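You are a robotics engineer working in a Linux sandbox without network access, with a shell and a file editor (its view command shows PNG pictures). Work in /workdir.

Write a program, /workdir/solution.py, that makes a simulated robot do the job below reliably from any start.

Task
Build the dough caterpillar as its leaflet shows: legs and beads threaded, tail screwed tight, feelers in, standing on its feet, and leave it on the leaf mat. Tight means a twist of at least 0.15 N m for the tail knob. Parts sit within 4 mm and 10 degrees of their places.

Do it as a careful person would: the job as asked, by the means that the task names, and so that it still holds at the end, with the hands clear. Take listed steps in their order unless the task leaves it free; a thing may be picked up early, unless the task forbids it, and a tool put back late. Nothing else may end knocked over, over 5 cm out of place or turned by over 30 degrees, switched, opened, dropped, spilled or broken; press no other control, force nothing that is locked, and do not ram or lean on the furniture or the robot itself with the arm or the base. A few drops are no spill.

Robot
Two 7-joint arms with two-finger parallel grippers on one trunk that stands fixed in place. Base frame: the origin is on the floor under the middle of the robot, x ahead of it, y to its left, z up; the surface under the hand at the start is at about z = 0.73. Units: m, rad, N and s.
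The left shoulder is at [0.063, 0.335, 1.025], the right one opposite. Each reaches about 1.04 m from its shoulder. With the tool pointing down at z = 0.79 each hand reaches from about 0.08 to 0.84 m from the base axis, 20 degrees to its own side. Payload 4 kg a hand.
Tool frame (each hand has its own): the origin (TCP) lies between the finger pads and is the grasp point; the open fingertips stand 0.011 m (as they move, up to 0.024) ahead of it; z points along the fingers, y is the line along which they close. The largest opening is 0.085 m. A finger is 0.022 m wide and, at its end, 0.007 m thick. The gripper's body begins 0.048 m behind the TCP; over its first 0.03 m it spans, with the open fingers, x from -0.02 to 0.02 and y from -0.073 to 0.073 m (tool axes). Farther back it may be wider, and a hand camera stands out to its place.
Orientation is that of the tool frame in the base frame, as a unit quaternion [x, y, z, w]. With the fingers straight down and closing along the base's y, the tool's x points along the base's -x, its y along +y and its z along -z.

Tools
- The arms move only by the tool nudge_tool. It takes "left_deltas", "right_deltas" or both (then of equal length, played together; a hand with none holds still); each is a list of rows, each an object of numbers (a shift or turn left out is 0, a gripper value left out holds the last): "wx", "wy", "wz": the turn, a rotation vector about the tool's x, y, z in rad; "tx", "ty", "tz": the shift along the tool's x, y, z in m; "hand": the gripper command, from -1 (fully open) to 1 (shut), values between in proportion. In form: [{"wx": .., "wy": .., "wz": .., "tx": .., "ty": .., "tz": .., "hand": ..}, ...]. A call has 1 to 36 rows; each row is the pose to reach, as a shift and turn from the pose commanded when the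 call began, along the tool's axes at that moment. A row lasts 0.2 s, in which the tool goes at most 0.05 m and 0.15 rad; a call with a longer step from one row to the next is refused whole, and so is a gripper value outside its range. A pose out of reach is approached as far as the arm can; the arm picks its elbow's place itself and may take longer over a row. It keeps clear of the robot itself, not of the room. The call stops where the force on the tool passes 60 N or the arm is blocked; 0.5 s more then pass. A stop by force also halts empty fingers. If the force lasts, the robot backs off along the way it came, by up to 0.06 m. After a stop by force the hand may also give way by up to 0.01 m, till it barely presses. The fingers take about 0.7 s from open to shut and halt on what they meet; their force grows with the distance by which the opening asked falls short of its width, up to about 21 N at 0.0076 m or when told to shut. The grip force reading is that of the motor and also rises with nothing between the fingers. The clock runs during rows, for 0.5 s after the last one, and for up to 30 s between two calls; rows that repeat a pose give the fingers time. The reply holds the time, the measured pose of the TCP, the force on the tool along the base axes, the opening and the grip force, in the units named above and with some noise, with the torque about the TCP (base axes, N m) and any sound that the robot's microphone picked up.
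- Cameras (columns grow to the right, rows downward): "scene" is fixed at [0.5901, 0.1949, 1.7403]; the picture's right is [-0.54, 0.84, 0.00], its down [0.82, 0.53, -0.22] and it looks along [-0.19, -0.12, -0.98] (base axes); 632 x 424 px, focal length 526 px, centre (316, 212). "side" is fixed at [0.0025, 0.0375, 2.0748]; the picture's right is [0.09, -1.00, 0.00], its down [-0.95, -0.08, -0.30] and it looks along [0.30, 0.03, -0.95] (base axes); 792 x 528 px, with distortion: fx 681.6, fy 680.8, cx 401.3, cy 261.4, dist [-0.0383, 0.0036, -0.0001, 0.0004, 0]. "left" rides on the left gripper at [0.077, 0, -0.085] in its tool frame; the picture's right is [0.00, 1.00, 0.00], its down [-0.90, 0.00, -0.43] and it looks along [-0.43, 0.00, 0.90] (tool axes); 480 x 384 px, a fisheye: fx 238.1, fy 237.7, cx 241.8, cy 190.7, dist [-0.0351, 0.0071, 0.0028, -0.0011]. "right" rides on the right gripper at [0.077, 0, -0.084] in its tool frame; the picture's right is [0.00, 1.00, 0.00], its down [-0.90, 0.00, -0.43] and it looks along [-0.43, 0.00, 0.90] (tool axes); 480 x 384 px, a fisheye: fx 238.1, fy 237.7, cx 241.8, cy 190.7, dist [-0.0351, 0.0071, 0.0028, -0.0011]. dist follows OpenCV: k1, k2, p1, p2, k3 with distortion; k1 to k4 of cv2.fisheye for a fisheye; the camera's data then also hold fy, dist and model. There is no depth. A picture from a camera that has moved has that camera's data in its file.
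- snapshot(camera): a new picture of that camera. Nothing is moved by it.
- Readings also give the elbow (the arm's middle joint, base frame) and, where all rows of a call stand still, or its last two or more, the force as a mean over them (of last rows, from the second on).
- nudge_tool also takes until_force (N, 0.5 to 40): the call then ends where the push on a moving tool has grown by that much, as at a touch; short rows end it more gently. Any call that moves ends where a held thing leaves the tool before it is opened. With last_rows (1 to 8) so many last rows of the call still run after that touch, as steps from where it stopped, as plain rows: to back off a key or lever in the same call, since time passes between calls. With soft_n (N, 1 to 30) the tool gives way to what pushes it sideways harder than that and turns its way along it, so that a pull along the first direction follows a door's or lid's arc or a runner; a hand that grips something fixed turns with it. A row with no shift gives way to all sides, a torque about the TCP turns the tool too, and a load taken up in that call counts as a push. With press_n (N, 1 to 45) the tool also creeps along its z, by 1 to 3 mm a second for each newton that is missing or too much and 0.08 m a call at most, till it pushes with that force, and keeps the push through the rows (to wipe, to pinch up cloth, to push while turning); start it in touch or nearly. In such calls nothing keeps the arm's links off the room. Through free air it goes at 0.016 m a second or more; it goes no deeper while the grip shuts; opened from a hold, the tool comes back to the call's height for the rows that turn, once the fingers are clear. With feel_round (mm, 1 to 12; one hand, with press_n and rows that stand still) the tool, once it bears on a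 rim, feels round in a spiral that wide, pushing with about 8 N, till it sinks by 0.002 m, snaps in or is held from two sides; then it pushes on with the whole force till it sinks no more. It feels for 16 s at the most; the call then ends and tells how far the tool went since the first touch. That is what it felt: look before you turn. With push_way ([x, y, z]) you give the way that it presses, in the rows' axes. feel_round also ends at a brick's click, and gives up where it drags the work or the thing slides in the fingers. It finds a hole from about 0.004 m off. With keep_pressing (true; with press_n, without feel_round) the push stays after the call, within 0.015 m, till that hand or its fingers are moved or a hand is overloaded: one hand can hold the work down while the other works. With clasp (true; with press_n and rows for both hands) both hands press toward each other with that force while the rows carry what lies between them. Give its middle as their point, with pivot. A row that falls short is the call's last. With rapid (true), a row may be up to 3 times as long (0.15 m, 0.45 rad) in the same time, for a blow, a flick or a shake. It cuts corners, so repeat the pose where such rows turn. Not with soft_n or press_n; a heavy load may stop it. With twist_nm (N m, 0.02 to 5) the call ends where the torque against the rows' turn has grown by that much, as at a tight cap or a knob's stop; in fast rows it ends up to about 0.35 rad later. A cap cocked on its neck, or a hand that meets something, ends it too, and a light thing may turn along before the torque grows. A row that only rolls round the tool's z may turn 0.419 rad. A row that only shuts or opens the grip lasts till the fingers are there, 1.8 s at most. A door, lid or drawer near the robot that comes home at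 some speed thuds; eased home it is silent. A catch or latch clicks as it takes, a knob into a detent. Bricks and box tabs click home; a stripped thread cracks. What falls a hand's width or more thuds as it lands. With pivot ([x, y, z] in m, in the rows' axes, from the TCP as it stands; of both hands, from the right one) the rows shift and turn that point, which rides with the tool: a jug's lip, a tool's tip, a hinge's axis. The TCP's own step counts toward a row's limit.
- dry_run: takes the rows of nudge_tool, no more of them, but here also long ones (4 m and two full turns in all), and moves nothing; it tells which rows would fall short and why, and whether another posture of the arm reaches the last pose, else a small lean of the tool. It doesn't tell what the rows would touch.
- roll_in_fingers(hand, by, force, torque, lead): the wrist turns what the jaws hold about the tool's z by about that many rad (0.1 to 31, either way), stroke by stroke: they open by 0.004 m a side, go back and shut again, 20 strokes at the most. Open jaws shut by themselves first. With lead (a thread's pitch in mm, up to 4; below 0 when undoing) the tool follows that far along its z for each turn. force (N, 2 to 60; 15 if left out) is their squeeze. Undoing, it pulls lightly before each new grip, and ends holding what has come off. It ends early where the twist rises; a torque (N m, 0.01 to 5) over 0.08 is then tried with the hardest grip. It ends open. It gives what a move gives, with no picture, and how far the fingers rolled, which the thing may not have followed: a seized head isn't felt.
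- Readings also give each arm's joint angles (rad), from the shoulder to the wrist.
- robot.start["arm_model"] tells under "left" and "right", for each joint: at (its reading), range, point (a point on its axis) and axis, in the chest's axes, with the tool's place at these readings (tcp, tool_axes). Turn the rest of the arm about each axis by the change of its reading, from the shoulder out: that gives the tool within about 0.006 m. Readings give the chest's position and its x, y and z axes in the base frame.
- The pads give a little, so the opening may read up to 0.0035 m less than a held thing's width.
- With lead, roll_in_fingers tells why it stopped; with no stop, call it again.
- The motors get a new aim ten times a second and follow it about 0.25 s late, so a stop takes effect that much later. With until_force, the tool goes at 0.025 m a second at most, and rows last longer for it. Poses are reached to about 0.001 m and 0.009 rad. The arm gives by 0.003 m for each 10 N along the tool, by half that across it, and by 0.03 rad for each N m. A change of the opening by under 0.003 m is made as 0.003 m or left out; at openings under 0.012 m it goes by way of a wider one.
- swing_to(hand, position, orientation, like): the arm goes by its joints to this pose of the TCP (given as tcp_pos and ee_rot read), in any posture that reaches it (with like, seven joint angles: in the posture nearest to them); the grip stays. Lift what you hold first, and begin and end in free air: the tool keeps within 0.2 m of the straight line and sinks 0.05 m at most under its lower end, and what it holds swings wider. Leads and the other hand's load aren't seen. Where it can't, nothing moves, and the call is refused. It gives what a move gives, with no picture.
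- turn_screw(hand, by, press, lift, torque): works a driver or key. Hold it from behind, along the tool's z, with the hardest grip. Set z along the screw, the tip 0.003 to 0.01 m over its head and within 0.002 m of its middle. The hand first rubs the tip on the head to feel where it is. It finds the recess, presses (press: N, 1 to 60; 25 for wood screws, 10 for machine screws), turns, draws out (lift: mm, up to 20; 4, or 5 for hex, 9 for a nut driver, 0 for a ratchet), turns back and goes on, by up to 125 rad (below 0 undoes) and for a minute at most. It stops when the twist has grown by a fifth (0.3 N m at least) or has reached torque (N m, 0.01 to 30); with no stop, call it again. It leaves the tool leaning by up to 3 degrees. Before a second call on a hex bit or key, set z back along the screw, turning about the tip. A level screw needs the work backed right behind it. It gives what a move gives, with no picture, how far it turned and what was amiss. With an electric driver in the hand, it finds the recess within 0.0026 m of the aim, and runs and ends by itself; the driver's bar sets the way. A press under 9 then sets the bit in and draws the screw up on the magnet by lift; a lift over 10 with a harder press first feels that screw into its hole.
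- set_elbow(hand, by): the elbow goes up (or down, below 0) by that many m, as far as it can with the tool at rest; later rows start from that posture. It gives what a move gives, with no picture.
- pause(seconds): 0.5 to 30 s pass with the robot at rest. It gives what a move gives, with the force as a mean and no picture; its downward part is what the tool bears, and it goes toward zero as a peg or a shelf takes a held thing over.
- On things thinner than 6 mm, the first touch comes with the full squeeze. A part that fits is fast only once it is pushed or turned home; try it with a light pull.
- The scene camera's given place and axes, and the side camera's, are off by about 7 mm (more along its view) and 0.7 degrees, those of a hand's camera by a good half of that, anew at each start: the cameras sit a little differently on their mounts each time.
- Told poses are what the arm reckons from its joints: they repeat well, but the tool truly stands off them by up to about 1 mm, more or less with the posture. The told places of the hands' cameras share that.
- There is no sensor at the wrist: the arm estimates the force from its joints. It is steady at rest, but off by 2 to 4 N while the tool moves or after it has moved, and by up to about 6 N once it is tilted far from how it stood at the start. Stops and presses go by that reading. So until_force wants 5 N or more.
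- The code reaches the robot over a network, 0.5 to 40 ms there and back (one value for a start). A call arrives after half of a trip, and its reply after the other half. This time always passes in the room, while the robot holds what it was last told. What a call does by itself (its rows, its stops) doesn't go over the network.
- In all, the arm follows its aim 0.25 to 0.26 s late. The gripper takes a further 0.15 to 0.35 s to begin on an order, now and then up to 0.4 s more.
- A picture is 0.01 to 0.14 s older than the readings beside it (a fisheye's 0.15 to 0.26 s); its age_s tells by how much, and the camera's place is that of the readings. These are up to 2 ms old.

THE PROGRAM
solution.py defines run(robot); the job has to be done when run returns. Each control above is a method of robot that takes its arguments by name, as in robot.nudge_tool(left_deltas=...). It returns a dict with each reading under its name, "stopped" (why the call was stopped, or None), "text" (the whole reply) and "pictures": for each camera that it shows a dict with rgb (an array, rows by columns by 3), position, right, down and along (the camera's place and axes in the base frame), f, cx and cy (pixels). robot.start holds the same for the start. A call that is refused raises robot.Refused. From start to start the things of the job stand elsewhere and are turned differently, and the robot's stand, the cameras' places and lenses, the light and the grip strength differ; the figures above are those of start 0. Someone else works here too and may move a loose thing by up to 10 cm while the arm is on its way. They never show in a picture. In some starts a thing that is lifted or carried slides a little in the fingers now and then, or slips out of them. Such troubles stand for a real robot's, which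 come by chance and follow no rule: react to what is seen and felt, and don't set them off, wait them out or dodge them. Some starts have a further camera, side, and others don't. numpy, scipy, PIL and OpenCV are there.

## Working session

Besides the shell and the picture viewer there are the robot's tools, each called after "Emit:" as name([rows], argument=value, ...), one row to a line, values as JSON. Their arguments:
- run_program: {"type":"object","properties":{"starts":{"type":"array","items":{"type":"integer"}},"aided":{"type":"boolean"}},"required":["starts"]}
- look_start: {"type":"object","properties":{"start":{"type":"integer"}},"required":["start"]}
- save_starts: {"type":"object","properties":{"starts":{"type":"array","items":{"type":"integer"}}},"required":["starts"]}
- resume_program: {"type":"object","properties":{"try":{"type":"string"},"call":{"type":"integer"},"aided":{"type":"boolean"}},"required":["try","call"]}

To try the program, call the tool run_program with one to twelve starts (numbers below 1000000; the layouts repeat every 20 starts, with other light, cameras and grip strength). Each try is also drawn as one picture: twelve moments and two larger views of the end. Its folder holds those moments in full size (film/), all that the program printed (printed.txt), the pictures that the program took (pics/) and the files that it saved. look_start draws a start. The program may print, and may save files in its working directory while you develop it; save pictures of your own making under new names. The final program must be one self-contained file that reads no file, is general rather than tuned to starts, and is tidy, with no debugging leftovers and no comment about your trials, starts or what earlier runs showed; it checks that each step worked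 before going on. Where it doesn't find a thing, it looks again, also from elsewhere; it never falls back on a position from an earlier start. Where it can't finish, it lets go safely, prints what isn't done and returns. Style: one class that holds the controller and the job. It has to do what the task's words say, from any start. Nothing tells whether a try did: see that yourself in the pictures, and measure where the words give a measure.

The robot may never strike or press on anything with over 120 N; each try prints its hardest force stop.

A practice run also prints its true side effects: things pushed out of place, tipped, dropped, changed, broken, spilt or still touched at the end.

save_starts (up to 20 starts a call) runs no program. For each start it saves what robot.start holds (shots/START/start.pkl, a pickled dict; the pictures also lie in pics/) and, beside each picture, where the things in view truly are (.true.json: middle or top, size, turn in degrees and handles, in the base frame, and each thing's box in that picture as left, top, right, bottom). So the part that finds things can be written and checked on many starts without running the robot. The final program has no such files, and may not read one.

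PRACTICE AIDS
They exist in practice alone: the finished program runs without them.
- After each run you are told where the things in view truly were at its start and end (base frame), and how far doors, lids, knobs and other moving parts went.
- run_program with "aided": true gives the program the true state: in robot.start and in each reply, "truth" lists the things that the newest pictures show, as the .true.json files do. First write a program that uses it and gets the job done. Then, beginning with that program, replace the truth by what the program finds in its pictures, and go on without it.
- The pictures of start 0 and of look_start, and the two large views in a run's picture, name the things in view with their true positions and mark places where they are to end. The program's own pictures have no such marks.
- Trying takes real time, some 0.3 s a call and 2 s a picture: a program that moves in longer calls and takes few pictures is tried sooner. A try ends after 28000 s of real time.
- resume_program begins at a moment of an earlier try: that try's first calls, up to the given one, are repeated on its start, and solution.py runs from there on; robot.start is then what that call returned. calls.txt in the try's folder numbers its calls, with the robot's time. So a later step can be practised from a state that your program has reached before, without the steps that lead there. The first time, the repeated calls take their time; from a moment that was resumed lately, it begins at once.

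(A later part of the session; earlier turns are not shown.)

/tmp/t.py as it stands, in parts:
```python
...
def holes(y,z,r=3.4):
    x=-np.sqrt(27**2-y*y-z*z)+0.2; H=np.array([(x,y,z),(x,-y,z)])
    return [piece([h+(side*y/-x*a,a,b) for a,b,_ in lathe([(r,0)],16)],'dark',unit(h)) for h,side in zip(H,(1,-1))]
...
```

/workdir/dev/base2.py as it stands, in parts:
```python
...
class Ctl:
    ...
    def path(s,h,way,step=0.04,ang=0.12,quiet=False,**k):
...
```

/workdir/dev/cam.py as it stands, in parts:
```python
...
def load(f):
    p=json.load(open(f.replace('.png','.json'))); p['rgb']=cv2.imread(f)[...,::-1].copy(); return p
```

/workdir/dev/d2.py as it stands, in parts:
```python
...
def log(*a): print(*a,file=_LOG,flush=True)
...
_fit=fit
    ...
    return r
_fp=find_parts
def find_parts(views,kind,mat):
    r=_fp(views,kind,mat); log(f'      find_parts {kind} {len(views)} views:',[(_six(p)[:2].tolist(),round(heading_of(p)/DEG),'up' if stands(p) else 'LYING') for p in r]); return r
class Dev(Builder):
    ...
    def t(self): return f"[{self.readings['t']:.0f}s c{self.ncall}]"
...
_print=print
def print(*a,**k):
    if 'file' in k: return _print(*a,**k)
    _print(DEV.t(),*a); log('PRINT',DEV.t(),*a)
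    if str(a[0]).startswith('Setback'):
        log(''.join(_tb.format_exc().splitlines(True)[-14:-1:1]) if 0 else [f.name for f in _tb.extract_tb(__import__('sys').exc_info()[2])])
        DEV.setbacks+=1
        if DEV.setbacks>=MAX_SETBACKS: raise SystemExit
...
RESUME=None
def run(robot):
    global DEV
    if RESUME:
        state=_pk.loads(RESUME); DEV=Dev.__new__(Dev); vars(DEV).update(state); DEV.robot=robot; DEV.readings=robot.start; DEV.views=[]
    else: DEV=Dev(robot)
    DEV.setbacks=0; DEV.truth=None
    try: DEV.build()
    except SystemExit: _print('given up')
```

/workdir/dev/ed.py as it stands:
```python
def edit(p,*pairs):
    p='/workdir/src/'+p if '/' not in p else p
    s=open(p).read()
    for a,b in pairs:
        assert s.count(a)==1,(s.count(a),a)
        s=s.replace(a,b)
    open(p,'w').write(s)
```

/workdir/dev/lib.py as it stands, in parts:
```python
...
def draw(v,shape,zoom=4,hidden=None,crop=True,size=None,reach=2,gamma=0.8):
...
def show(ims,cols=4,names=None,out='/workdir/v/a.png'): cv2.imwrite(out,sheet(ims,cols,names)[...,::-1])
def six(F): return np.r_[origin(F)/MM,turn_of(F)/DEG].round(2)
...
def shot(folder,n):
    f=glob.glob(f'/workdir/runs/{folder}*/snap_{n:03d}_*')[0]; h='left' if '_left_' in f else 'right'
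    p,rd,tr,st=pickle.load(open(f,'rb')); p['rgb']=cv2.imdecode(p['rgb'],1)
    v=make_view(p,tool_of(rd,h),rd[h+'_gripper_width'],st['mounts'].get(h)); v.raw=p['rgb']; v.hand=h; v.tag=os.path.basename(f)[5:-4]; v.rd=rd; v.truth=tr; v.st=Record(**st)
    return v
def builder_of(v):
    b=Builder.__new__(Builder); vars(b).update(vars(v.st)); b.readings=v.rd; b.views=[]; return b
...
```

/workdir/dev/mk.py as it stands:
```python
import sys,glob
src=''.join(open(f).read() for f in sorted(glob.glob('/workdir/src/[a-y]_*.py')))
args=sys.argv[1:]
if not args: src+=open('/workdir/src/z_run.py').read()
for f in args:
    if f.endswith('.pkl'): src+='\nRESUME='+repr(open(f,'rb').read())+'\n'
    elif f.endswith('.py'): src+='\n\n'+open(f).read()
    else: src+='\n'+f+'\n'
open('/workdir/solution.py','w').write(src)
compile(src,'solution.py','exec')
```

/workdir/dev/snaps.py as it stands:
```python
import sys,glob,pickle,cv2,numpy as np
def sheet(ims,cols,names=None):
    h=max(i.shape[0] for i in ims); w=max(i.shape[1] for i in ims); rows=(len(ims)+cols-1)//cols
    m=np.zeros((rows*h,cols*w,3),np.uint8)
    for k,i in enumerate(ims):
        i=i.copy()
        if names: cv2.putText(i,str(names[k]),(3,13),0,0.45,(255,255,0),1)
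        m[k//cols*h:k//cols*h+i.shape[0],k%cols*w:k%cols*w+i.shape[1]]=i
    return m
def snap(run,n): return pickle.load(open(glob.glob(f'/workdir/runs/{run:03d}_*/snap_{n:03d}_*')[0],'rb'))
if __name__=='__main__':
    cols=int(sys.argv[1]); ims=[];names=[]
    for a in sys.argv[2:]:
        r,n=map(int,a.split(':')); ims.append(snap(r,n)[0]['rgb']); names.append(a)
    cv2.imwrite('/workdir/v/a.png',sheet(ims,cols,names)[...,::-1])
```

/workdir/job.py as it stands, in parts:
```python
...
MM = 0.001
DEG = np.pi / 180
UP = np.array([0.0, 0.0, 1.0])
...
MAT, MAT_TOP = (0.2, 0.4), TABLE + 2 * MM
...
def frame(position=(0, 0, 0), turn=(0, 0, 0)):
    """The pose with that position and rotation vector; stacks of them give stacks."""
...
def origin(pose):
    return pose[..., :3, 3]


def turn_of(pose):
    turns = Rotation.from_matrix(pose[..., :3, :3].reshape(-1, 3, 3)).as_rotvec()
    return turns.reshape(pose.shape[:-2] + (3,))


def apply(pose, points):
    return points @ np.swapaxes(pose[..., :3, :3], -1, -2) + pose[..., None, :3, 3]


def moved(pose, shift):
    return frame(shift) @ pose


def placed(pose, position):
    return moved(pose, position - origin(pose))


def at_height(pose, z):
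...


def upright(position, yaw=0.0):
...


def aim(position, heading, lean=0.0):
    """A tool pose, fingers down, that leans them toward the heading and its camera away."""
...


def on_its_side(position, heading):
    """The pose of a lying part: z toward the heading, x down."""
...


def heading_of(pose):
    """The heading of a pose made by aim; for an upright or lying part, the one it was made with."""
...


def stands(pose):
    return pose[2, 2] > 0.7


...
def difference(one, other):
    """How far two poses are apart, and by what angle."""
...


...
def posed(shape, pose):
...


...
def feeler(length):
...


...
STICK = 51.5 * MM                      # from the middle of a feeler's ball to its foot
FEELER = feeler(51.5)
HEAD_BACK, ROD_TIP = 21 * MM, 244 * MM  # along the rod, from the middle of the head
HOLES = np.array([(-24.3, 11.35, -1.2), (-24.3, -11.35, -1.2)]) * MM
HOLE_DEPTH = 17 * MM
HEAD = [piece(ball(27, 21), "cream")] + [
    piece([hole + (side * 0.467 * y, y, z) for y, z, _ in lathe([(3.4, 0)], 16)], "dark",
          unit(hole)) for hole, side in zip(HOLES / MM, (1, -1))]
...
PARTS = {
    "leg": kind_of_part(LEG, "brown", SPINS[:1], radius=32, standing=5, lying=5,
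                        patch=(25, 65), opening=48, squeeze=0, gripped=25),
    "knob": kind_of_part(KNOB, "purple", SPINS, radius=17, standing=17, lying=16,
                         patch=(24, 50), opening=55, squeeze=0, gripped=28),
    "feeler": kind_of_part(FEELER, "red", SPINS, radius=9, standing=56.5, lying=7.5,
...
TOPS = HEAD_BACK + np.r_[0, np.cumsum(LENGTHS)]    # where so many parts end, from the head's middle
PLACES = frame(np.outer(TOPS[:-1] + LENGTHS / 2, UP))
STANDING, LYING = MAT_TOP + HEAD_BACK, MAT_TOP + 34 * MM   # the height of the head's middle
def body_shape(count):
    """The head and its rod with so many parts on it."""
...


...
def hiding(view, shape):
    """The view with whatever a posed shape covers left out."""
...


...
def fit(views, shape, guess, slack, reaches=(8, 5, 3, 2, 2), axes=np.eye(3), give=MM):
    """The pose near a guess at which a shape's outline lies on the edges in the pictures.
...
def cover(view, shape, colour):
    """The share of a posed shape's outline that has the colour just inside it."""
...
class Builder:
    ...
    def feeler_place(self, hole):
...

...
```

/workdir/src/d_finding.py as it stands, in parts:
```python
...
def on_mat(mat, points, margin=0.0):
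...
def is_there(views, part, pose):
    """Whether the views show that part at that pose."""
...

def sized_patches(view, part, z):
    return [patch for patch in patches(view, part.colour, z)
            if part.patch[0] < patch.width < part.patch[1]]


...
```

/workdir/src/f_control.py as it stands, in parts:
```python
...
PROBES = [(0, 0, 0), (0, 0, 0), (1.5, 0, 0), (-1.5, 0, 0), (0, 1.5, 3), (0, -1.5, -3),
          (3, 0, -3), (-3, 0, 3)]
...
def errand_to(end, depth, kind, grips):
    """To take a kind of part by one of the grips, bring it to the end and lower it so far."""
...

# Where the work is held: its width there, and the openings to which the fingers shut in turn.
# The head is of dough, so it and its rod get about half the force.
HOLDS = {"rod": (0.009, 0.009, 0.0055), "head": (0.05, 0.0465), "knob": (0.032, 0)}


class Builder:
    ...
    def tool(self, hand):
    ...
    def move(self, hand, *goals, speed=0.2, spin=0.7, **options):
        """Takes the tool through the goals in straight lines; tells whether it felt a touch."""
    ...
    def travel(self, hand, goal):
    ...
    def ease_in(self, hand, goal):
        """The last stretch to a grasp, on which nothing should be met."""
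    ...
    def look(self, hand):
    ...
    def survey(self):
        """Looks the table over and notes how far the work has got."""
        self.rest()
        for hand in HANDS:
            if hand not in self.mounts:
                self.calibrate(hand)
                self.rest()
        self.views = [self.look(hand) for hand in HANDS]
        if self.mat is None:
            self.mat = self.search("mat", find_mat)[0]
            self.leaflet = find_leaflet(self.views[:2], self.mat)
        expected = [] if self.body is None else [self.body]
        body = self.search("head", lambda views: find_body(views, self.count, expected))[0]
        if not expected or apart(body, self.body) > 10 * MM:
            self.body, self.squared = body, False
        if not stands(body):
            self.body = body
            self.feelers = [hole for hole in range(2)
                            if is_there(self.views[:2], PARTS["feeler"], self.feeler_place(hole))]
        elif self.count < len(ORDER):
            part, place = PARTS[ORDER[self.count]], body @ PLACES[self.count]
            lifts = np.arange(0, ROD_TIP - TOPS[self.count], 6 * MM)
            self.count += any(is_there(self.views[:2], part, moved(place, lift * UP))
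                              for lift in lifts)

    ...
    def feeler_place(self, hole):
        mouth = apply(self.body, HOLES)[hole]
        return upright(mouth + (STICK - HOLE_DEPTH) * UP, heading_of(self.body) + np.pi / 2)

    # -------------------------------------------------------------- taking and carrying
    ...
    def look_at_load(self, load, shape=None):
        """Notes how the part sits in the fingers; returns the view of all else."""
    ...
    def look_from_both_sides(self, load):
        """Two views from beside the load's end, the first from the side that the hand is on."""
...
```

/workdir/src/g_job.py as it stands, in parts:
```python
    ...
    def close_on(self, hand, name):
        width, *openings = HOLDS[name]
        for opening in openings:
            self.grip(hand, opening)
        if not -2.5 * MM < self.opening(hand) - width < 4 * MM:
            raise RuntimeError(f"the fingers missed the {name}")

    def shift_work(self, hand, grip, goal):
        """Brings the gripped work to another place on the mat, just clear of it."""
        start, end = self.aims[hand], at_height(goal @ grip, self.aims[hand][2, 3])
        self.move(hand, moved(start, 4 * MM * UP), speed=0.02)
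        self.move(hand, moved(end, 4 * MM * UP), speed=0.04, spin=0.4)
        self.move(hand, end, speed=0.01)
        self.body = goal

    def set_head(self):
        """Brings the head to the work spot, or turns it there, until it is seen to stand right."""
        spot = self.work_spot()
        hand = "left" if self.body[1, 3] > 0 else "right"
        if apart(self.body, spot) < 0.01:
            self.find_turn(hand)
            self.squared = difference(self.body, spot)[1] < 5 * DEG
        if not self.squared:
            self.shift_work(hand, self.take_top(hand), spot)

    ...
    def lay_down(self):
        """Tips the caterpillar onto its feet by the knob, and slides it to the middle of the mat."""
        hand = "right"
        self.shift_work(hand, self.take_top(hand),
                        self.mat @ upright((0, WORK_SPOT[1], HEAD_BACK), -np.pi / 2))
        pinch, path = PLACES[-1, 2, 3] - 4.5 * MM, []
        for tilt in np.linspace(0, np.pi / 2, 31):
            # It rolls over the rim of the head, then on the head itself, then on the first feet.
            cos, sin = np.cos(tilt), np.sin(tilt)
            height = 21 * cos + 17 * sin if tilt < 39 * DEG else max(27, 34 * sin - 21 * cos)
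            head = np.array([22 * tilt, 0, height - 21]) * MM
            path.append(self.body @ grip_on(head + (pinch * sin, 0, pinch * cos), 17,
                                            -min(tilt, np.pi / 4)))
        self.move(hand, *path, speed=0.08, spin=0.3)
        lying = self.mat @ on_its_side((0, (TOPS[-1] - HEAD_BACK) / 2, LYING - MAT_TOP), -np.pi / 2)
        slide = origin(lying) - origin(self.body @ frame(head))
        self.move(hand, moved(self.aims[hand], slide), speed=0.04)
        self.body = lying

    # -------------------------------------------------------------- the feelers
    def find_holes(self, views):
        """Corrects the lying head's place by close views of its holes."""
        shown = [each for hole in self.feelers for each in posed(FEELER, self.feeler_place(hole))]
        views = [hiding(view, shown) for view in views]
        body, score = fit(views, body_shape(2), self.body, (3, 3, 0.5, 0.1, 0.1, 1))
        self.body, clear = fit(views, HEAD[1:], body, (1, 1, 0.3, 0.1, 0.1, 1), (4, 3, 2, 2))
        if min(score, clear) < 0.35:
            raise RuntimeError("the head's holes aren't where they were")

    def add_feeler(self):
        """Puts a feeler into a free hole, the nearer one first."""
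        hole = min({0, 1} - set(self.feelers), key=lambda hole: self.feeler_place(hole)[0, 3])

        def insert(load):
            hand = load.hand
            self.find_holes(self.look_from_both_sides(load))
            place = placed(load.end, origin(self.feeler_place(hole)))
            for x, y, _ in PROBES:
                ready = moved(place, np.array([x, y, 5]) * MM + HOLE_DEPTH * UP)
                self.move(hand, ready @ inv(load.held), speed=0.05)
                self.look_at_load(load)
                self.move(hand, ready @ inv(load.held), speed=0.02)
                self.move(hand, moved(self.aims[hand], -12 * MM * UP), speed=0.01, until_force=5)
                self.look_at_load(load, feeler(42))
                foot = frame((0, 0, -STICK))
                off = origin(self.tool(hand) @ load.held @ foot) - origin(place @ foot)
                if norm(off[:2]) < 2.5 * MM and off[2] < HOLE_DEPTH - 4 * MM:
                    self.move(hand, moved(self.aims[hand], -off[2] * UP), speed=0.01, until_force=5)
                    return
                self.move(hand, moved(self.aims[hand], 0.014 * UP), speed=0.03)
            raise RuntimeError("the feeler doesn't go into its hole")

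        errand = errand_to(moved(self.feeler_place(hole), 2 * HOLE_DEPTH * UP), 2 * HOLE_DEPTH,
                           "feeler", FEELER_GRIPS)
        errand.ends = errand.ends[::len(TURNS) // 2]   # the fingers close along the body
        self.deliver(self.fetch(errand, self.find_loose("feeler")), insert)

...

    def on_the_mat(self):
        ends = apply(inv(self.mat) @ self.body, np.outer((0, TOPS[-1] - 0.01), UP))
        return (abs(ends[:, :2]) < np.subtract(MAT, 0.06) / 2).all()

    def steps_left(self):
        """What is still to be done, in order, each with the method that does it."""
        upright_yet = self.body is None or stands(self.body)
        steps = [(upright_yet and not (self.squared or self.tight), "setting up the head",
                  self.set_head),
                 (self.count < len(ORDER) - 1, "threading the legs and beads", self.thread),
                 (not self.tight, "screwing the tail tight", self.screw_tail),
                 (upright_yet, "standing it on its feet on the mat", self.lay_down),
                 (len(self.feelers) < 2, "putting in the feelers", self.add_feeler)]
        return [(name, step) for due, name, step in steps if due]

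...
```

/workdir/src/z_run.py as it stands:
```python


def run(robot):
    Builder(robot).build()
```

View /workdir/v/a.png

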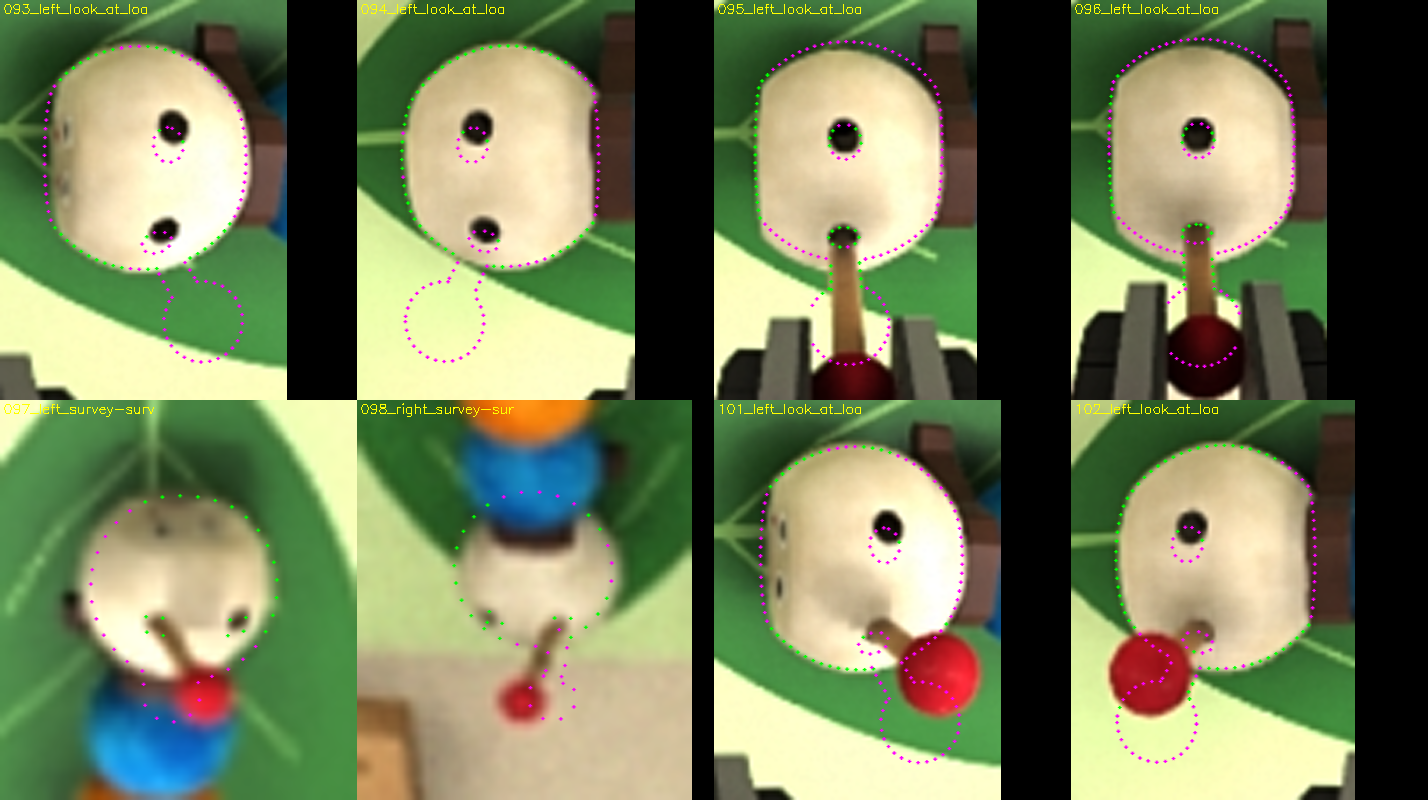

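```bash
cd /workdir && cat > /tmp/a.py <<'E'
exec(open('dev/lib.py').read())
f='026_start4'
for n in (79,85,86,87,88,89,94,97,102):
    v=shot(f,n); print(n,[(t['name'][:4],t['centre'],t['yaw'],t['tilt'],t['foot_top_z']) for t in v.truth if t['name'] in('caterpillar head','leg piece','tail knob') or t['name']=='feeler' and t['centre'][1]<0.2])
for g in sorted(glob.glob('runs/018_*/snap*'))[-4:]:
    p,rd,tr=pickle.load(open(g,'rb')); print(g,[(t['name'][:4],t['centre'],t['yaw'],t['tilt'],t['foot_top_z']) for t in tr if t['name'] in('caterpillar head','leg piece','feeler')])
# roll fit
for ns in ((93,94),(101,102),(107,108),(113,114)):
    vs=[shot(f,n) for n in ns]; b=vs[0].st.body
    sh=posed(FEELER,upright((0.535,0.162,0.826))) if ns[0]>100 else []
    p,s=fit(vs,body_shape(9),b,(3,3,.5,.1,.1,1))
    q,c=fit(vs,HEAD,p,(.5,.5,.5,.1,.1,6),(8,5,3,2,2),p[:3,:3])
    r,d=fit(vs,HEAD[1:],q,(.3,.3,1,.1,.1,3),(4,3,2,2),p[:3,:3])
    print(ns,round(s,2),origin(p)*1000,round(c,2),six(inv(p)@q),round(d,2),six(inv(p)@r),apply(r,HOLES)*1000)
E
python3 /tmp/a.py
```

```text
79 [('cate', [0.488, 0.098, 0.864], 1.0, 0, [0.732, 0.997]), ('leg ', [0.498, 0.098, 0.861], 1.0, 0, [0.856, 0.866]), ('leg ', [0.498, 0.099, 0.779], 0.0, 0, [0.774, 0.784]), ('leg ', [0.499, 0.099, 0.943], 0.0, 0, [0.938, 0.948]), ('tail', [0.569, -0.213, 0.747], -55.0, 0, [0.73, 0.763])]
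85 [('cate', [0.488, 0.099, 0.864], 1.0, 0, [0.732, 0.997]), ('leg ', [0.498, 0.098, 0.861], 1.0, 0, [0.856, 0.866]), ('leg ', [0.498, 0.099, 0.779], 1.0, 0, [0.774, 0.784]), ('leg ', [0.498, 0.099, 0.943], 1.0, 0, [0.938, 0.948]), ('tail', [0.488, 0.098, 1.022], -53.0, 0, [1.005, 1.039])]
86 [('cate', [0.487, 0.097, 0.864], -13.0, 0, [0.732, 0.997]), ('leg ', [0.497, 0.094, 0.86], -14.0, 0, [0.855, 0.865]), ('leg ', [0.496, 0.095, 0.778], -13.0, 1, [0.773, 0.784]), ('leg ', [0.497, 0.095, 0.942], -15.0, 0, [0.937, 0.947]), ('tail', [0.487, 0.097, 1.0], -4.0, 0, [0.983, 1.016])]
87 [('cate', [0.487, 0.097, 0.864], -13.0, 0, [0.732, 0.997]), ('leg ', [0.497, 0.094, 0.86], -14.0, 0, [0.855, 0.865]), ('leg ', [0.496, 0.095, 0.778], -13.0, 1, [0.773, 0.784]), ('leg ', [0.497, 0.095, 0.942], -15.0, 0, [0.937, 0.947]), ('tail', [0.487, 0.097, 1.0], -4.0, 0, [0.983, 1.016])]
88 [('cate', [0.487, 0.097, 0.864], -13.0, 0, [0.732, 0.997]), ('leg ', [0.497, 0.094, 0.86], -14.0, 0, [0.855, 0.865]), ('leg ', [0.496, 0.095, 0.778], -13.0, 1, [0.773, 0.784]), ('leg ', [0.497, 0.095, 0.942], -15.0, 0, [0.937, 0.947]), ('tail', [0.487, 0.097, 1.0], -4.0, 0, [0.983, 1.016])]
89 [('cate', [0.537, 0.049, 0.767], -178.0, 90, [0.735, 0.798]), ('leg ', [0.537, 0.053, 0.757], -22.0, 90, [0.732, 0.781]), ('leg ', [0.538, 0.135, 0.756], -169.0, 90, [0.732, 0.78]), ('leg ', [0.536, -0.029, 0.758], -9.0, 90, [0.732, 0.783]), ('tail', [0.534, -0.086, 0.768], -170.0, 90, [0.751, 0.785])]
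94 [('cate', [0.537, 0.049, 0.767], -178.0, 90, [0.735, 0.798]), ('leg ', [0.537, 0.053, 0.757], -22.0, 90, [0.732, 0.781]), ('leg ', [0.538, 0.135, 0.756], -170.0, 90, [0.732, 0.78]), ('leg ', [0.536, -0.029, 0.758], -9.0, 90, [0.732, 0.783]), ('feel', [0.527, 0.114, 0.837], 28.0, 1, [0.807, 0.867]), ('tail', [0.534, -0.086, 0.768], -171.0, 90, [0.751, 0.785])]
97 [('cate', [0.536, 0.049, 0.767], -177.0, 89, [0.735, 0.798]), ('leg ', [0.537, 0.053, 0.757], -22.0, 89, [0.732, 0.782]), ('leg ', [0.538, 0.135, 0.756], -156.0, 90, [0.732, 0.78]), ('leg ', [0.535, -0.029, 0.758], -10.0, 89, [0.732, 0.783]), ('feel', [0.534, 0.162, 0.805], 30.0, 12, [0.773, 0.836]), ('tail', [0.534, -0.086, 0.768], -168.0, 89, [0.751, 0.785])]
102 [('cate', [0.537, 0.049, 0.767], -178.0, 89, [0.735, 0.798]), ('leg ', [0.537, 0.053, 0.757], -22.0, 89, [0.732, 0.782]), ('leg ', [0.538, 0.135, 0.756], -161.0, 90, [0.732, 0.78]), ('leg ', [0.535, -0.029, 0.758], -10.0, 89, [0.732, 0.783]), ('feel', [0.527, 0.113, 0.837], 59.0, 0, [0.807, 0.867]), ('feel', [0.534, 0.162, 0.805], 30.0, 12, [0.773, 0.836]), ('tail', [0.534, -0.086, 0.768], -169.0, 89, [0.751, 0.785])]
runs/018_start0/snap_027_left_push.pkl [('cate', [0.477, 0.024, 0.765], -167.0, 90, [0.737, 0.794]), ('leg ', [0.474, 0.11, 0.756], -110.0, 90, [0.732, 0.78]), ('leg ', [0.476, 0.064, 0.756], -92.0, 90, [0.732, 0.78]), ('leg ', [0.479, -0.017, 0.756], -88.0, 90, [0.732, 0.78]), ('feel', [0.486, 0.139, 0.802], 0.0, 1, [0.772, 0.832]), ('feel', [0.344, 0.033, 0.736], -81.0, 85, [0.723, 0.748])]
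runs/018_start0/snap_028_left_push.pkl [('cate', [0.477, 0.024, 0.765], -173.0, 90, [0.736, 0.794]), ('leg ', [0.474, 0.11, 0.756], -100.0, 90, [0.732, 0.78]), ('leg ', [0.476, 0.065, 0.756], -95.0, 90, [0.732, 0.78]), ('leg ', [0.479, -0.017, 0.756], -103.0, 90, [0.732, 0.78]), ('feel', [0.487, 0.139, 0.802], 0.0, 2, [0.771, 0.832]), ('feel', [0.344, 0.033, 0.736], -81.0, 85, [0.723, 0.748])]
runs/018_start0/snap_029_left_push.pkl [('cate', [0.477, 0.024, 0.765], -174.0, 90, [0.736, 0.795]), ('leg ', [0.474, 0.11, 0.756], -94.0, 90, [0.732, 0.78]), ('leg ', [0.476, 0.064, 0.756], -90.0, 90, [0.732, 0.78]), ('leg ', [0.478, -0.017, 0.756], -104.0, 90, [0.732, 0.78]), ('feel', [0.487, 0.138, 0.801], 0.0, 4, [0.771, 0.831]), ('feel', [0.344, 0.033, 0.736], -81.0, 85, [0.723, 0.748])]
runs/018_start0/snap_030_left_push.pkl [('cate', [0.477, 0.024, 0.766], -175.0, 90, [0.735, 0.796]), ('leg ', [0.474, 0.11, 0.756], -93.0, 90, [0.732, 0.78]), ('leg ', [0.475, 0.064, 0.756], -88.0, 90, [0.732, 0.78]), ('leg ', [0.478, -0.017, 0.756], -89.0, 90, [0.732, 0.78]), ('feel', [0.487, 0.138, 0.801], 0.0, 4, [0.771, 0.831]), ('feel', [0.344, 0.033, 0.736], -81.0, 85, [0.723, 0.748])]
(93, 94) 0.63 [539.2733 160.9053 766.3142] 0.59 [-0.22 -0.02 -0.24  0.    0.   -7.13] 0.96 [-0.16 -0.01 -0.2   0.    0.   -7.25] [[553.6141 162.0165 789.1491]
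 [531.101  162.5114 792.0129]]
(101, 102) 0.61 [539.5844 160.8341 766.2497] 0.51 [-0.18  0.02 -0.15 -0.   -0.   -6.73] 0.8 [-0.13  0.   -0.21 -0.   -0.   -7.12] [[553.8975 161.9207 789.0763]
 [531.3802 162.476  791.8964]]
(107, 108) 0.61 [539.4315 160.9354 766.1404] 0.51 [-0.17 -0.01 -0.12 -0.   -0.   -6.82] 0.83 [-0.12 -0.04 -0.14 -0.   -0.   -7.1 ] [[553.6993 161.9787 788.9637]
 [531.1812 162.5031 791.7833]]
(113, 114) 0.59 [539.3446 160.8009 766.1318] 0.51 [-0.21 -0.05 -0.28 -0.   -0.   -7.27] 0.8 [-0.15 -0.05 -0.34 -0.   -0.01 -7.32] [[553.6999 162.0176 788.925 ]
 [531.1945 162.5806 791.8371]]
```

```bash
cd /workdir && grep -h "close_on" runs/024_start*/log.txt | grep -v "close_on 0 " | cut -c1-100; grep -h "pick_up 0.0 " runs/024_start2/log.txt | head -2; cat > /tmp/a.py <<'E'
exec(open('dev/lib.py').read())
f='026_start4'
ims=[];names=[]
vs=[shot(f,n) for n in (119,120)]; b=vs[0].st.body
p,s=fit(vs,body_shape(9),b,(3,3,.5,.1,.1,1)); print(s,origin(p))
q,c=fit(vs,HEAD,p,(.5,.5,.5,.1,.1,6),(8,5,3,2,2),p[:3,:3]); print(c,six(inv(p)@q))
ims=[v.raw for v in vs]+[draw(v,posed(HEAD,q),size=384,gamma=1.3) for v in vs]
for ns in ((89,90),(97,98),(103,104),(109,110),(115,116)):
    vs=[shot(f,n) for n in ns]; b=builder_of(vs[0]); b.body=fit(vs,body_shape(9),b.body,(6,6,.5,.1,.1,6))[0]
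    for roll in (0,-7):
      b2=builder_of(vs[0]); b2.body=b.body@frame(turn=(0,0,roll*DEG))
      for h in (0,1):
        P=b2.feeler_place(h); r,s=fit(vs,feeler(34),P,(4,4,2,8,8,.1))
        print(ns,roll,h,round(s,2),((origin(r)-origin(P))/MM).round(1),(turn_of(r@inv(P))/DEG).round(0),[round(cover(v,posed(FEELER[:1],r),'red'),2) for v in vs])
vs=[shot(f,n) for n in (86,87)]; print(heading_of(fit(vs,body_shape(9),vs[0].st.body,(6,6,.5,.1,.1,6))[0])/DEG)
show(ims,4)
E
python3 /tmp/a.py | sed 's/np.float64//g'
```

```text
      grip [39s c26] right close_on 0.0055 -> 0.0083 13.0
      grip [33s c25] left close_on 0.0055 -> 0.0084 9.6
      grip [33s c25] left close_on 0.0055 -> 0.0087 9.8
      grip [34s c25] left close_on 0.0055 -> 0.0083 8.2
      grip [645s c369] left close_on 0.0465 -> 0.0515 11.6
      grip [98s c61] right pick_up 0.0 -> 0.0279 22.6
      grip [270s c155] right pick_up 0.0 -> 0.0279 22.9
0.5171292226549515 [0.5383 0.1609 0.766 ]
0.2627787238635344 [-0.08 -0.09 -0.17  0.   -0.01 -7.49]
(89, 90) 0 0 0.08 [ 1.   0.6 -0. ] [ 1. -2.  0.] [(0.0), (0.0)]
(89, 90) 0 1 0.18 [ 1.3  2.2 -0.3] [ 0. -2.  0.] [(0.0), (0.0)]
(89, 90) -7 0 0.09 [-0.1  0.3 -0.1] [ 1. -0.  0.] [(0.0), (0.0)]
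(89, 90) -7 1 0.05 [-1.6 -0.4  0. ] [0. 0. 0.] [(0.0), (0.0)]
(97, 98) 0 0 0.79 [-11.2  -1.1   0.5] [ 0. 12.  0.] [(1.0), (1.0)]
(97, 98) 0 1 0.69 [ 8.6 -0.8  0.8] [-1.  6. -0.] [(1.0), (0.5)]
(97, 98) -7 0 0.78 [-13.9  -1.3   1.1] [ 1. 13.  0.] [(1.0), (0.75)]
(97, 98) -7 1 0.74 [ 6.1 -0.8  0.4] [-1.  6.  0.] [(1.0), (0.75)]
(103, 104) 0 0 0.8 [-11.2  -2.1   0.7] [-0. 11.  0.] [(1.0), (1.0)]
(103, 104) 0 1 0.65 [ 8.5 -1.9  0.7] [0. 4. 0.] [(1.0), (0.5)]
(103, 104) -7 0 0.79 [-13.7  -2.1   1.2] [ 2. 13.  0.] [(1.0), (0.88)]
(103, 104) -7 1 0.73 [ 6.1 -1.4  0.4] [-1.  6.  0.] [(1.0), (0.75)]
(109, 110) 0 0 0.7 [-10.8  -4.1   0.8] [2. 9. 0.] [(1.0), (1.0)]
(109, 110) 0 1 0.59 [ 8.3 -3.1  0.7] [1. 4. 0.] [(0.8), (0.62)]
(109, 110) -7 0 0.67 [-13.1  -3.6   1.1] [ 3. 13.  0.] [(1.0), (1.0)]
(109, 110) -7 1 0.66 [ 6.1 -3.2  0.5] [2. 6. 0.] [(1.0), (0.62)]
(115, 116) 0 0 0.8 [-11.9  -2.9   0.9] [ 2. 11.  0.] [(1.0), (1.0)]
(115, 116) 0 1 0.67 [ 8.5 -2.8  1. ] [1. 5. 0.] [(1.0), (0.62)]
(115, 116) -7 0 0.69 [-13.7  -2.5   1.3] [ 2. 14.  0.] [(1.0), (0.88)]
(115, 116) -7 1 0.72 [ 5.9 -2.5  0.9] [-0.  6.  0.] [(1.0), (0.62)]
-13.646471174790662
```

View /workdir/v/a.png

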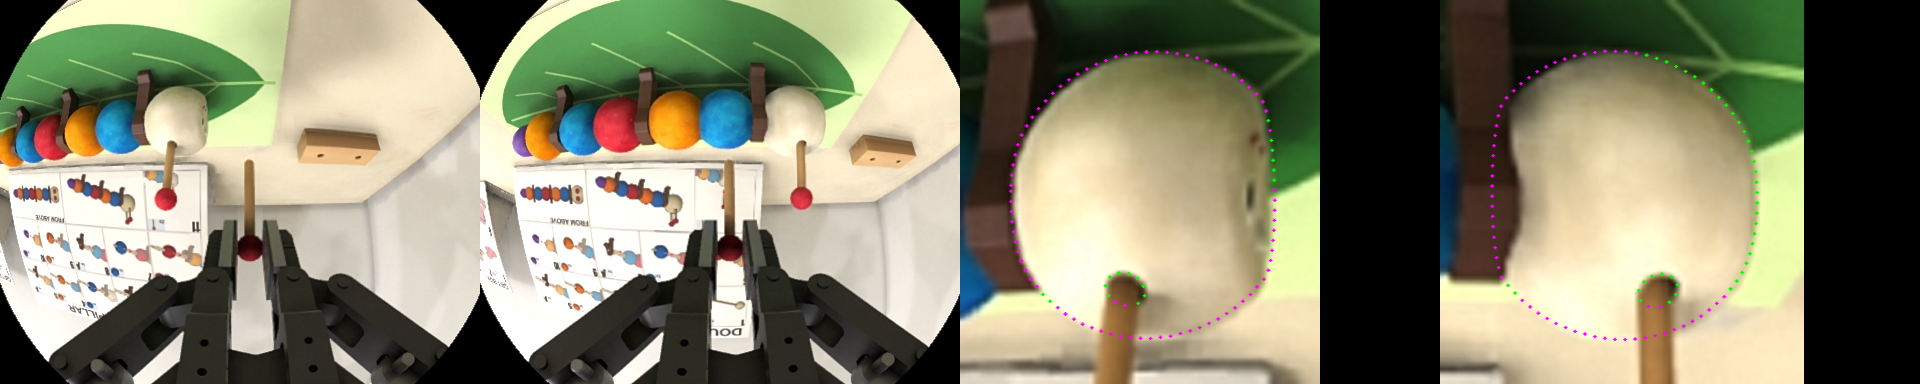

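```bash
cd /workdir && cat > /tmp/e.py <<'E'
exec(open('/workdir/dev/ed.py').read())
edit('d_finding.py',
('''def sized_patches(view, part, z):''','''def has_feeler(views, place):
    """Whether the views show a feeler in that place, in which it may lean a little."""
    pose, score = fit(views, feeler(34), place, (4, 4, 2, 8, 8, 0.1))
    off, top = origin(inv(place) @ pose), posed(FEELER[:1], pose)
    return (score > 0.4 and norm(off[:2]) < 10 * MM and abs(off[2]) < 5 * MM
            and np.mean([cover(view, top, "red") for view in views]) > 0.4)


def sized_patches(view, part, z):'''),
)
edit('f_control.py',
('''# Where the work is held: its width there, and the openings to which the fingers shut in turn.
# The head is of dough, so it and its rod get about half the force.
HOLDS = {"rod": (0.009, 0.009, 0.0055), "head": (0.05, 0.0465), "knob": (0.032, 0)}
''','''# Where the work is held: its width there, the opening from which the fingers shut step by step,
# and the force that is enough. The head and the beads are of dough and don't bear a hard grip.
HOLDS = {"rod": (0.009, 0.009, 6), "head": (0.051, 0.0465, 13.5), "knob": (0.032, 0, 0),
         "waist": (0.033, 0.034, 5)}
'''),
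('''        if not stands(body):
            self.body = body
            self.feelers = [hole for hole in range(2)
                            if is_there(self.views[:2], PARTS["feeler"], self.feeler_place(hole))]
        elif''','''        if self.tight:
            self.body = body
            self.feelers = [hole for hole in range(2)
                            if has_feeler(self.views[:2], self.feeler_place(hole))]
        elif'''),
('''        mouth = apply(self.body, HOLES)[hole]
        return upright(mouth + (STICK - HOLE_DEPTH) * UP, heading_of(self.body) + np.pi / 2)
''','''        mouth = self.body @ frame(HOLES[hole], (0, -np.pi / 2, 0))
        return mouth @ upright((STICK - HOLE_DEPTH) * UP, np.pi / 2)
'''),
)
edit('g_job.py',
('''        width, *openings = HOLDS[name]
        for opening in openings:
            self.grip(hand, opening)
        if not -2.5 * MM < self.opening(hand) - width < 4 * MM:
''','''        width, first, enough = HOLDS[name]
        for opening in first - 3.2 * MM * np.arange(4):
            self.grip(hand, max(opening, 0))
            if self.readings[f"{hand}_finger_force"] > enough:
                break
        if not -3.5 * MM < self.opening(hand) - width < 4 * MM:
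'''),
('''    def shift_work(self, hand, grip, goal):
        """Brings the gripped work to another place on the mat, just clear of it."""
        start, end = self.aims[hand], at_height(goal @ grip, self.aims[hand][2, 3])
        self.move(hand, moved(start, 4 * MM * UP), speed=0.02)
        self.move(hand, moved(end, 4 * MM * UP), speed=0.04, spin=0.4)
''','''    def shift_work(self, hand, grip, goal, lift=4 * MM):
        """Brings the gripped work to another place on the mat, just clear of it."""
        start, end = self.aims[hand], at_height(goal @ grip, self.aims[hand][2, 3])
        self.move(hand, moved(start, lift * UP), speed=0.02)
        self.move(hand, moved(end, lift * UP), speed=0.04, spin=0.4)
'''),
('''        lying = self.mat @ on_its_side((0, (TOPS[-1] - HEAD_BACK) / 2, LYING - MAT_TOP), -np.pi / 2)
        slide = origin(lying) - origin(self.body @ frame(head))
        self.move(hand, moved(self.aims[hand], slide), speed=0.04)
        self.body = lying
''','''        slide = origin(self.final_place()) - origin(self.body @ frame(head))
        self.move(hand, moved(self.aims[hand], slide), speed=0.04)
        self.body = self.final_place()

    def final_place(self, heading=-np.pi / 2):
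        """The head's pose when the caterpillar stands on the middle of the mat."""
        middle = on_its_side((LYING - MAT_TOP) * UP, heading)
        return self.mat @ middle @ frame((HEAD_BACK - TOPS[-1]) / 2 * UP)

    def carry_onto_mat(self):
        """Takes the caterpillar by its middle pair of legs and stands it on the mat again."""
        waist = PLACES[3]
        hand = "left" if (self.body @ waist)[1, 3] > 0 else "right"
        grips = waist @ frame(turn=(0, -np.pi / 2, 0)) @ aim(14 * MM * UP, np.array([0, np.pi]))
        grip = min(grips, key=lambda grip: difference(self.body @ grip, self.aims[hand])[1])
        goal = min(map(self.final_place, (-np.pi / 2, np.pi / 2)),
                   key=lambda goal: difference(goal, self.body)[1])
        self.travel(hand, moved(self.body @ grip, 0.08 * UP))
        self.grip(hand, 0.065)
        self.find_holes([self.look(hand)])
        self.move(hand, moved(self.body @ grip, 0.04 * UP))
        self.ease_in(hand, self.body @ grip)
        self.close_on(hand, "waist")
        self.shift_work(hand, grip, goal, 15 * MM)
'''),
('''        """Corrects the lying head's place by close views of its holes."""
        shown = [each for hole in self.feelers for each in posed(FEELER, self.feeler_place(hole))]
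        views = [hiding(view, shown) for view in views]
        body, score = fit(views, body_shape(2), self.body, (3, 3, 0.5, 0.1, 0.1, 1))
        self.body, clear = fit(views, HEAD[1:], body, (1, 1, 0.3, 0.1, 0.1, 1), (4, 3, 2, 2))
        if min(score, clear) < 0.35:
            raise RuntimeError("the head's holes aren't where they were")
''','''        """Corrects the lying head's place by close views, and its roll by the holes that show."""
        body, score = fit(views, body_shape(self.count), self.body, (3, 3, 0.7, 0.1, 0.1, 1))
        if score < 0.35:
            raise RuntimeError("the caterpillar isn't where it was")
        axes = body[:3, :3]
        body, _ = fit(views, HEAD, body, (0.5, 0.5, 0.5, 0.1, 0.1, 6), axes=axes)
        self.body, _ = fit(views, HEAD[1:], body, (0.3, 0.3, 1, 0.1, 0.1, 3), (4, 3, 2, 2), axes)
'''),
('''            self.find_holes(self.look_from_both_sides(load))
            place = placed(load.end, origin(self.feeler_place(hole)))
            for x, y, _ in PROBES:
                ready = moved(place, np.array([x, y, 5]) * MM + HOLE_DEPTH * UP)
                self.move(hand, ready @ inv(load.held), speed=0.05)
                self.look_at_load(load)
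                self.move(hand, ready @ inv(load.held), speed=0.02)
                self.move(hand, moved(self.aims[hand], -12 * MM * UP), speed=0.01, until_force=5)
                self.look_at_load(load, feeler(42))
                foot = frame((0, 0, -STICK))
                off = origin(self.tool(hand) @ load.held @ foot) - origin(place @ foot)
                if norm(off[:2]) < 2.5 * MM and off[2] < HOLE_DEPTH - 4 * MM:
                    self.move(hand, moved(self.aims[hand], -off[2] * UP), speed=0.01, until_force=5)
                    return
                self.move(hand, moved(self.aims[hand], 0.014 * UP), speed=0.03)
''','''            spin = frame(turn=turn_of(inv(self.feeler_place(hole)) @ load.end))
            self.find_holes(self.look_from_both_sides(load))
            place, foot = self.feeler_place(hole) @ spin, frame(-STICK * UP)
            down = -place[:3, 2]
            for x, y, _ in PROBES:
                ready = place @ frame((x * MM, y * MM, HOLE_DEPTH + 5 * MM))
                self.move(hand, ready @ inv(load.held), speed=0.05)
                self.look_at_load(load)
                self.move(hand, ready @ inv(load.held), speed=0.02)
                self.move(hand, moved(self.aims[hand], 12 * MM * down), speed=0.01, until_force=5)
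                self.look_at_load(load, feeler(42))
                *aside, rest = origin(inv(place @ foot) @ self.tool(hand) @ load.held @ foot)
                if norm(aside) < 2.5 * MM and rest < HOLE_DEPTH - 4 * MM:
                    self.move(hand, moved(self.aims[hand], rest * down), speed=0.01, until_force=5)
                    return
                self.move(hand, moved(self.aims[hand], -0.014 * down), speed=0.03)
'''),
('''        errand = errand_to(moved(self.feeler_place(hole), 2 * HOLE_DEPTH * UP), 2 * HOLE_DEPTH,
''','''        errand = errand_to(self.feeler_place(hole) @ frame(2 * HOLE_DEPTH * UP), 2 * HOLE_DEPTH,
'''),
('''    def on_the_mat(self):
        ends = apply(inv(self.mat) @ self.body, np.outer((0, TOPS[-1] - 0.01), UP))
        return (abs(ends[:, :2]) < np.subtract(MAT, 0.06) / 2).all()

''',''),
('''        steps = [(upright_yet and not (self.squared or self.tight), "setting up the head",
                  self.set_head),
''','''        astray = not upright_yet and not on_mat(
            self.mat, apply(self.body, np.outer((0, TOPS[-1] - 0.01), UP)), 0.035)
        steps = [(upright_yet and not self.squared, "setting up the head", self.set_head),
'''),
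('''                 (upright_yet, "standing it on its feet on the mat", self.lay_down),
''','''                 (upright_yet, "standing it on its feet", self.lay_down),
                 (astray, "bringing it onto the mat", self.carry_onto_mat),
'''),
('''            self.squared = difference(self.body, spot)[1] < 5 * DEG
''','''            self.squared = difference(self.body, spot)[1] < (30 if self.tight else 5) * DEG
'''),
)
s=open('/workdir/dev/d2.py').read()
s=s.replace("_fp=find_parts\n","""_hf=has_feeler
def has_feeler(views,place):
    pose,score=_fit(views,feeler(34),place,(4,4,2,8,8,.1)); r=_hf(views,place)
    if score>0.25: log(f'      has_feeler score {score:.2f} off {origin(inv(place)@pose)/MM} cover {np.array([cover(v,posed(FEELER[:1],pose),"red") for v in views])} {r}')
    return r
_fp=find_parts
""")
open('/workdir/dev/d2.py','w').write(s)
E
python3 /tmp/e.py; python3 dev/mk.py dev/d2.py; ls runs/026_start4/state*; python3 - <<'E'
import sys; sys.path.insert(0,'/workdir')
exec(open('/workdir/dev/lib.py').read())
st=pickle.load(open('/workdir/runs/024_start4/state_0362.pkl','rb'))
v=shot('024_start4',97); st2=dict(vars(v.st)); st2.update(count=9,tight=True,turned=41.0)
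print(v.st.ncall, st2.keys()); st2.pop('truth',None); st2['ncall']=472
pickle.dump(st2,open('/workdir/v/toppled.pkl','wb'))
E
sed -n 468,474p runs/024_start4/calls.txt
```

```text
runs/026_start4/state_0366.pkl
runs/026_start4/state_0448.pkl
runs/026_start4/state_0471.pkl
runs/026_start4/state_0504.pkl
runs/026_start4/state_0533.pkl
runs/026_start4/state_0562.pkl
runs/026_start4/state_0591.pkl
508 dict_keys(['arms', 'aims', 'resting', 'holder', 'mounts', 'mat', 'leaflet', 'body', 'squared', 'count', 'turned', 'tight', 'feelers', 'setbacks', 'truth', 'ncall', 'n', 'surveys', 'same', 'key', 'last_load'])
468 901.3 s pause
469 901.3 s snapshot
470 906.3 s nudge_tool
471 909.6 s nudge_tool
472 910.3 s nudge_tool
473 914.3 s pause
474 914.4 s snapshot
```

```bash
cd /workdir && cat > /tmp/e.py <<'E'
exec(open('/workdir/dev/ed.py').read())
edit('f_control.py',
('''            self.feelers = [hole for hole in range(2)
                            if has_feeler(self.views[:2], self.feeler_place(hole))]
''','''            self.feelers = [hole for hole in range(2) if not stands(body)
                            and has_feeler(self.views[:2], self.feeler_place(hole))]
'''))
s=open('/workdir/dev/d2.py').read()
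s=s.replace("    if RESUME:\n","    if RESUME and robot.start['t']>1:\n")
s=s.replace("    except SystemExit: _print('given up')","    except SystemExit: _print('given up')\n    log('END',DEV.t(),_time.strftime('%H:%M:%S'))")
open('/workdir/dev/d2.py','w').write(s)
E
python3 /tmp/e.py; python3 dev/mk.py dev/d2.py v/toppled.pkl
```

```text
(no output)
```

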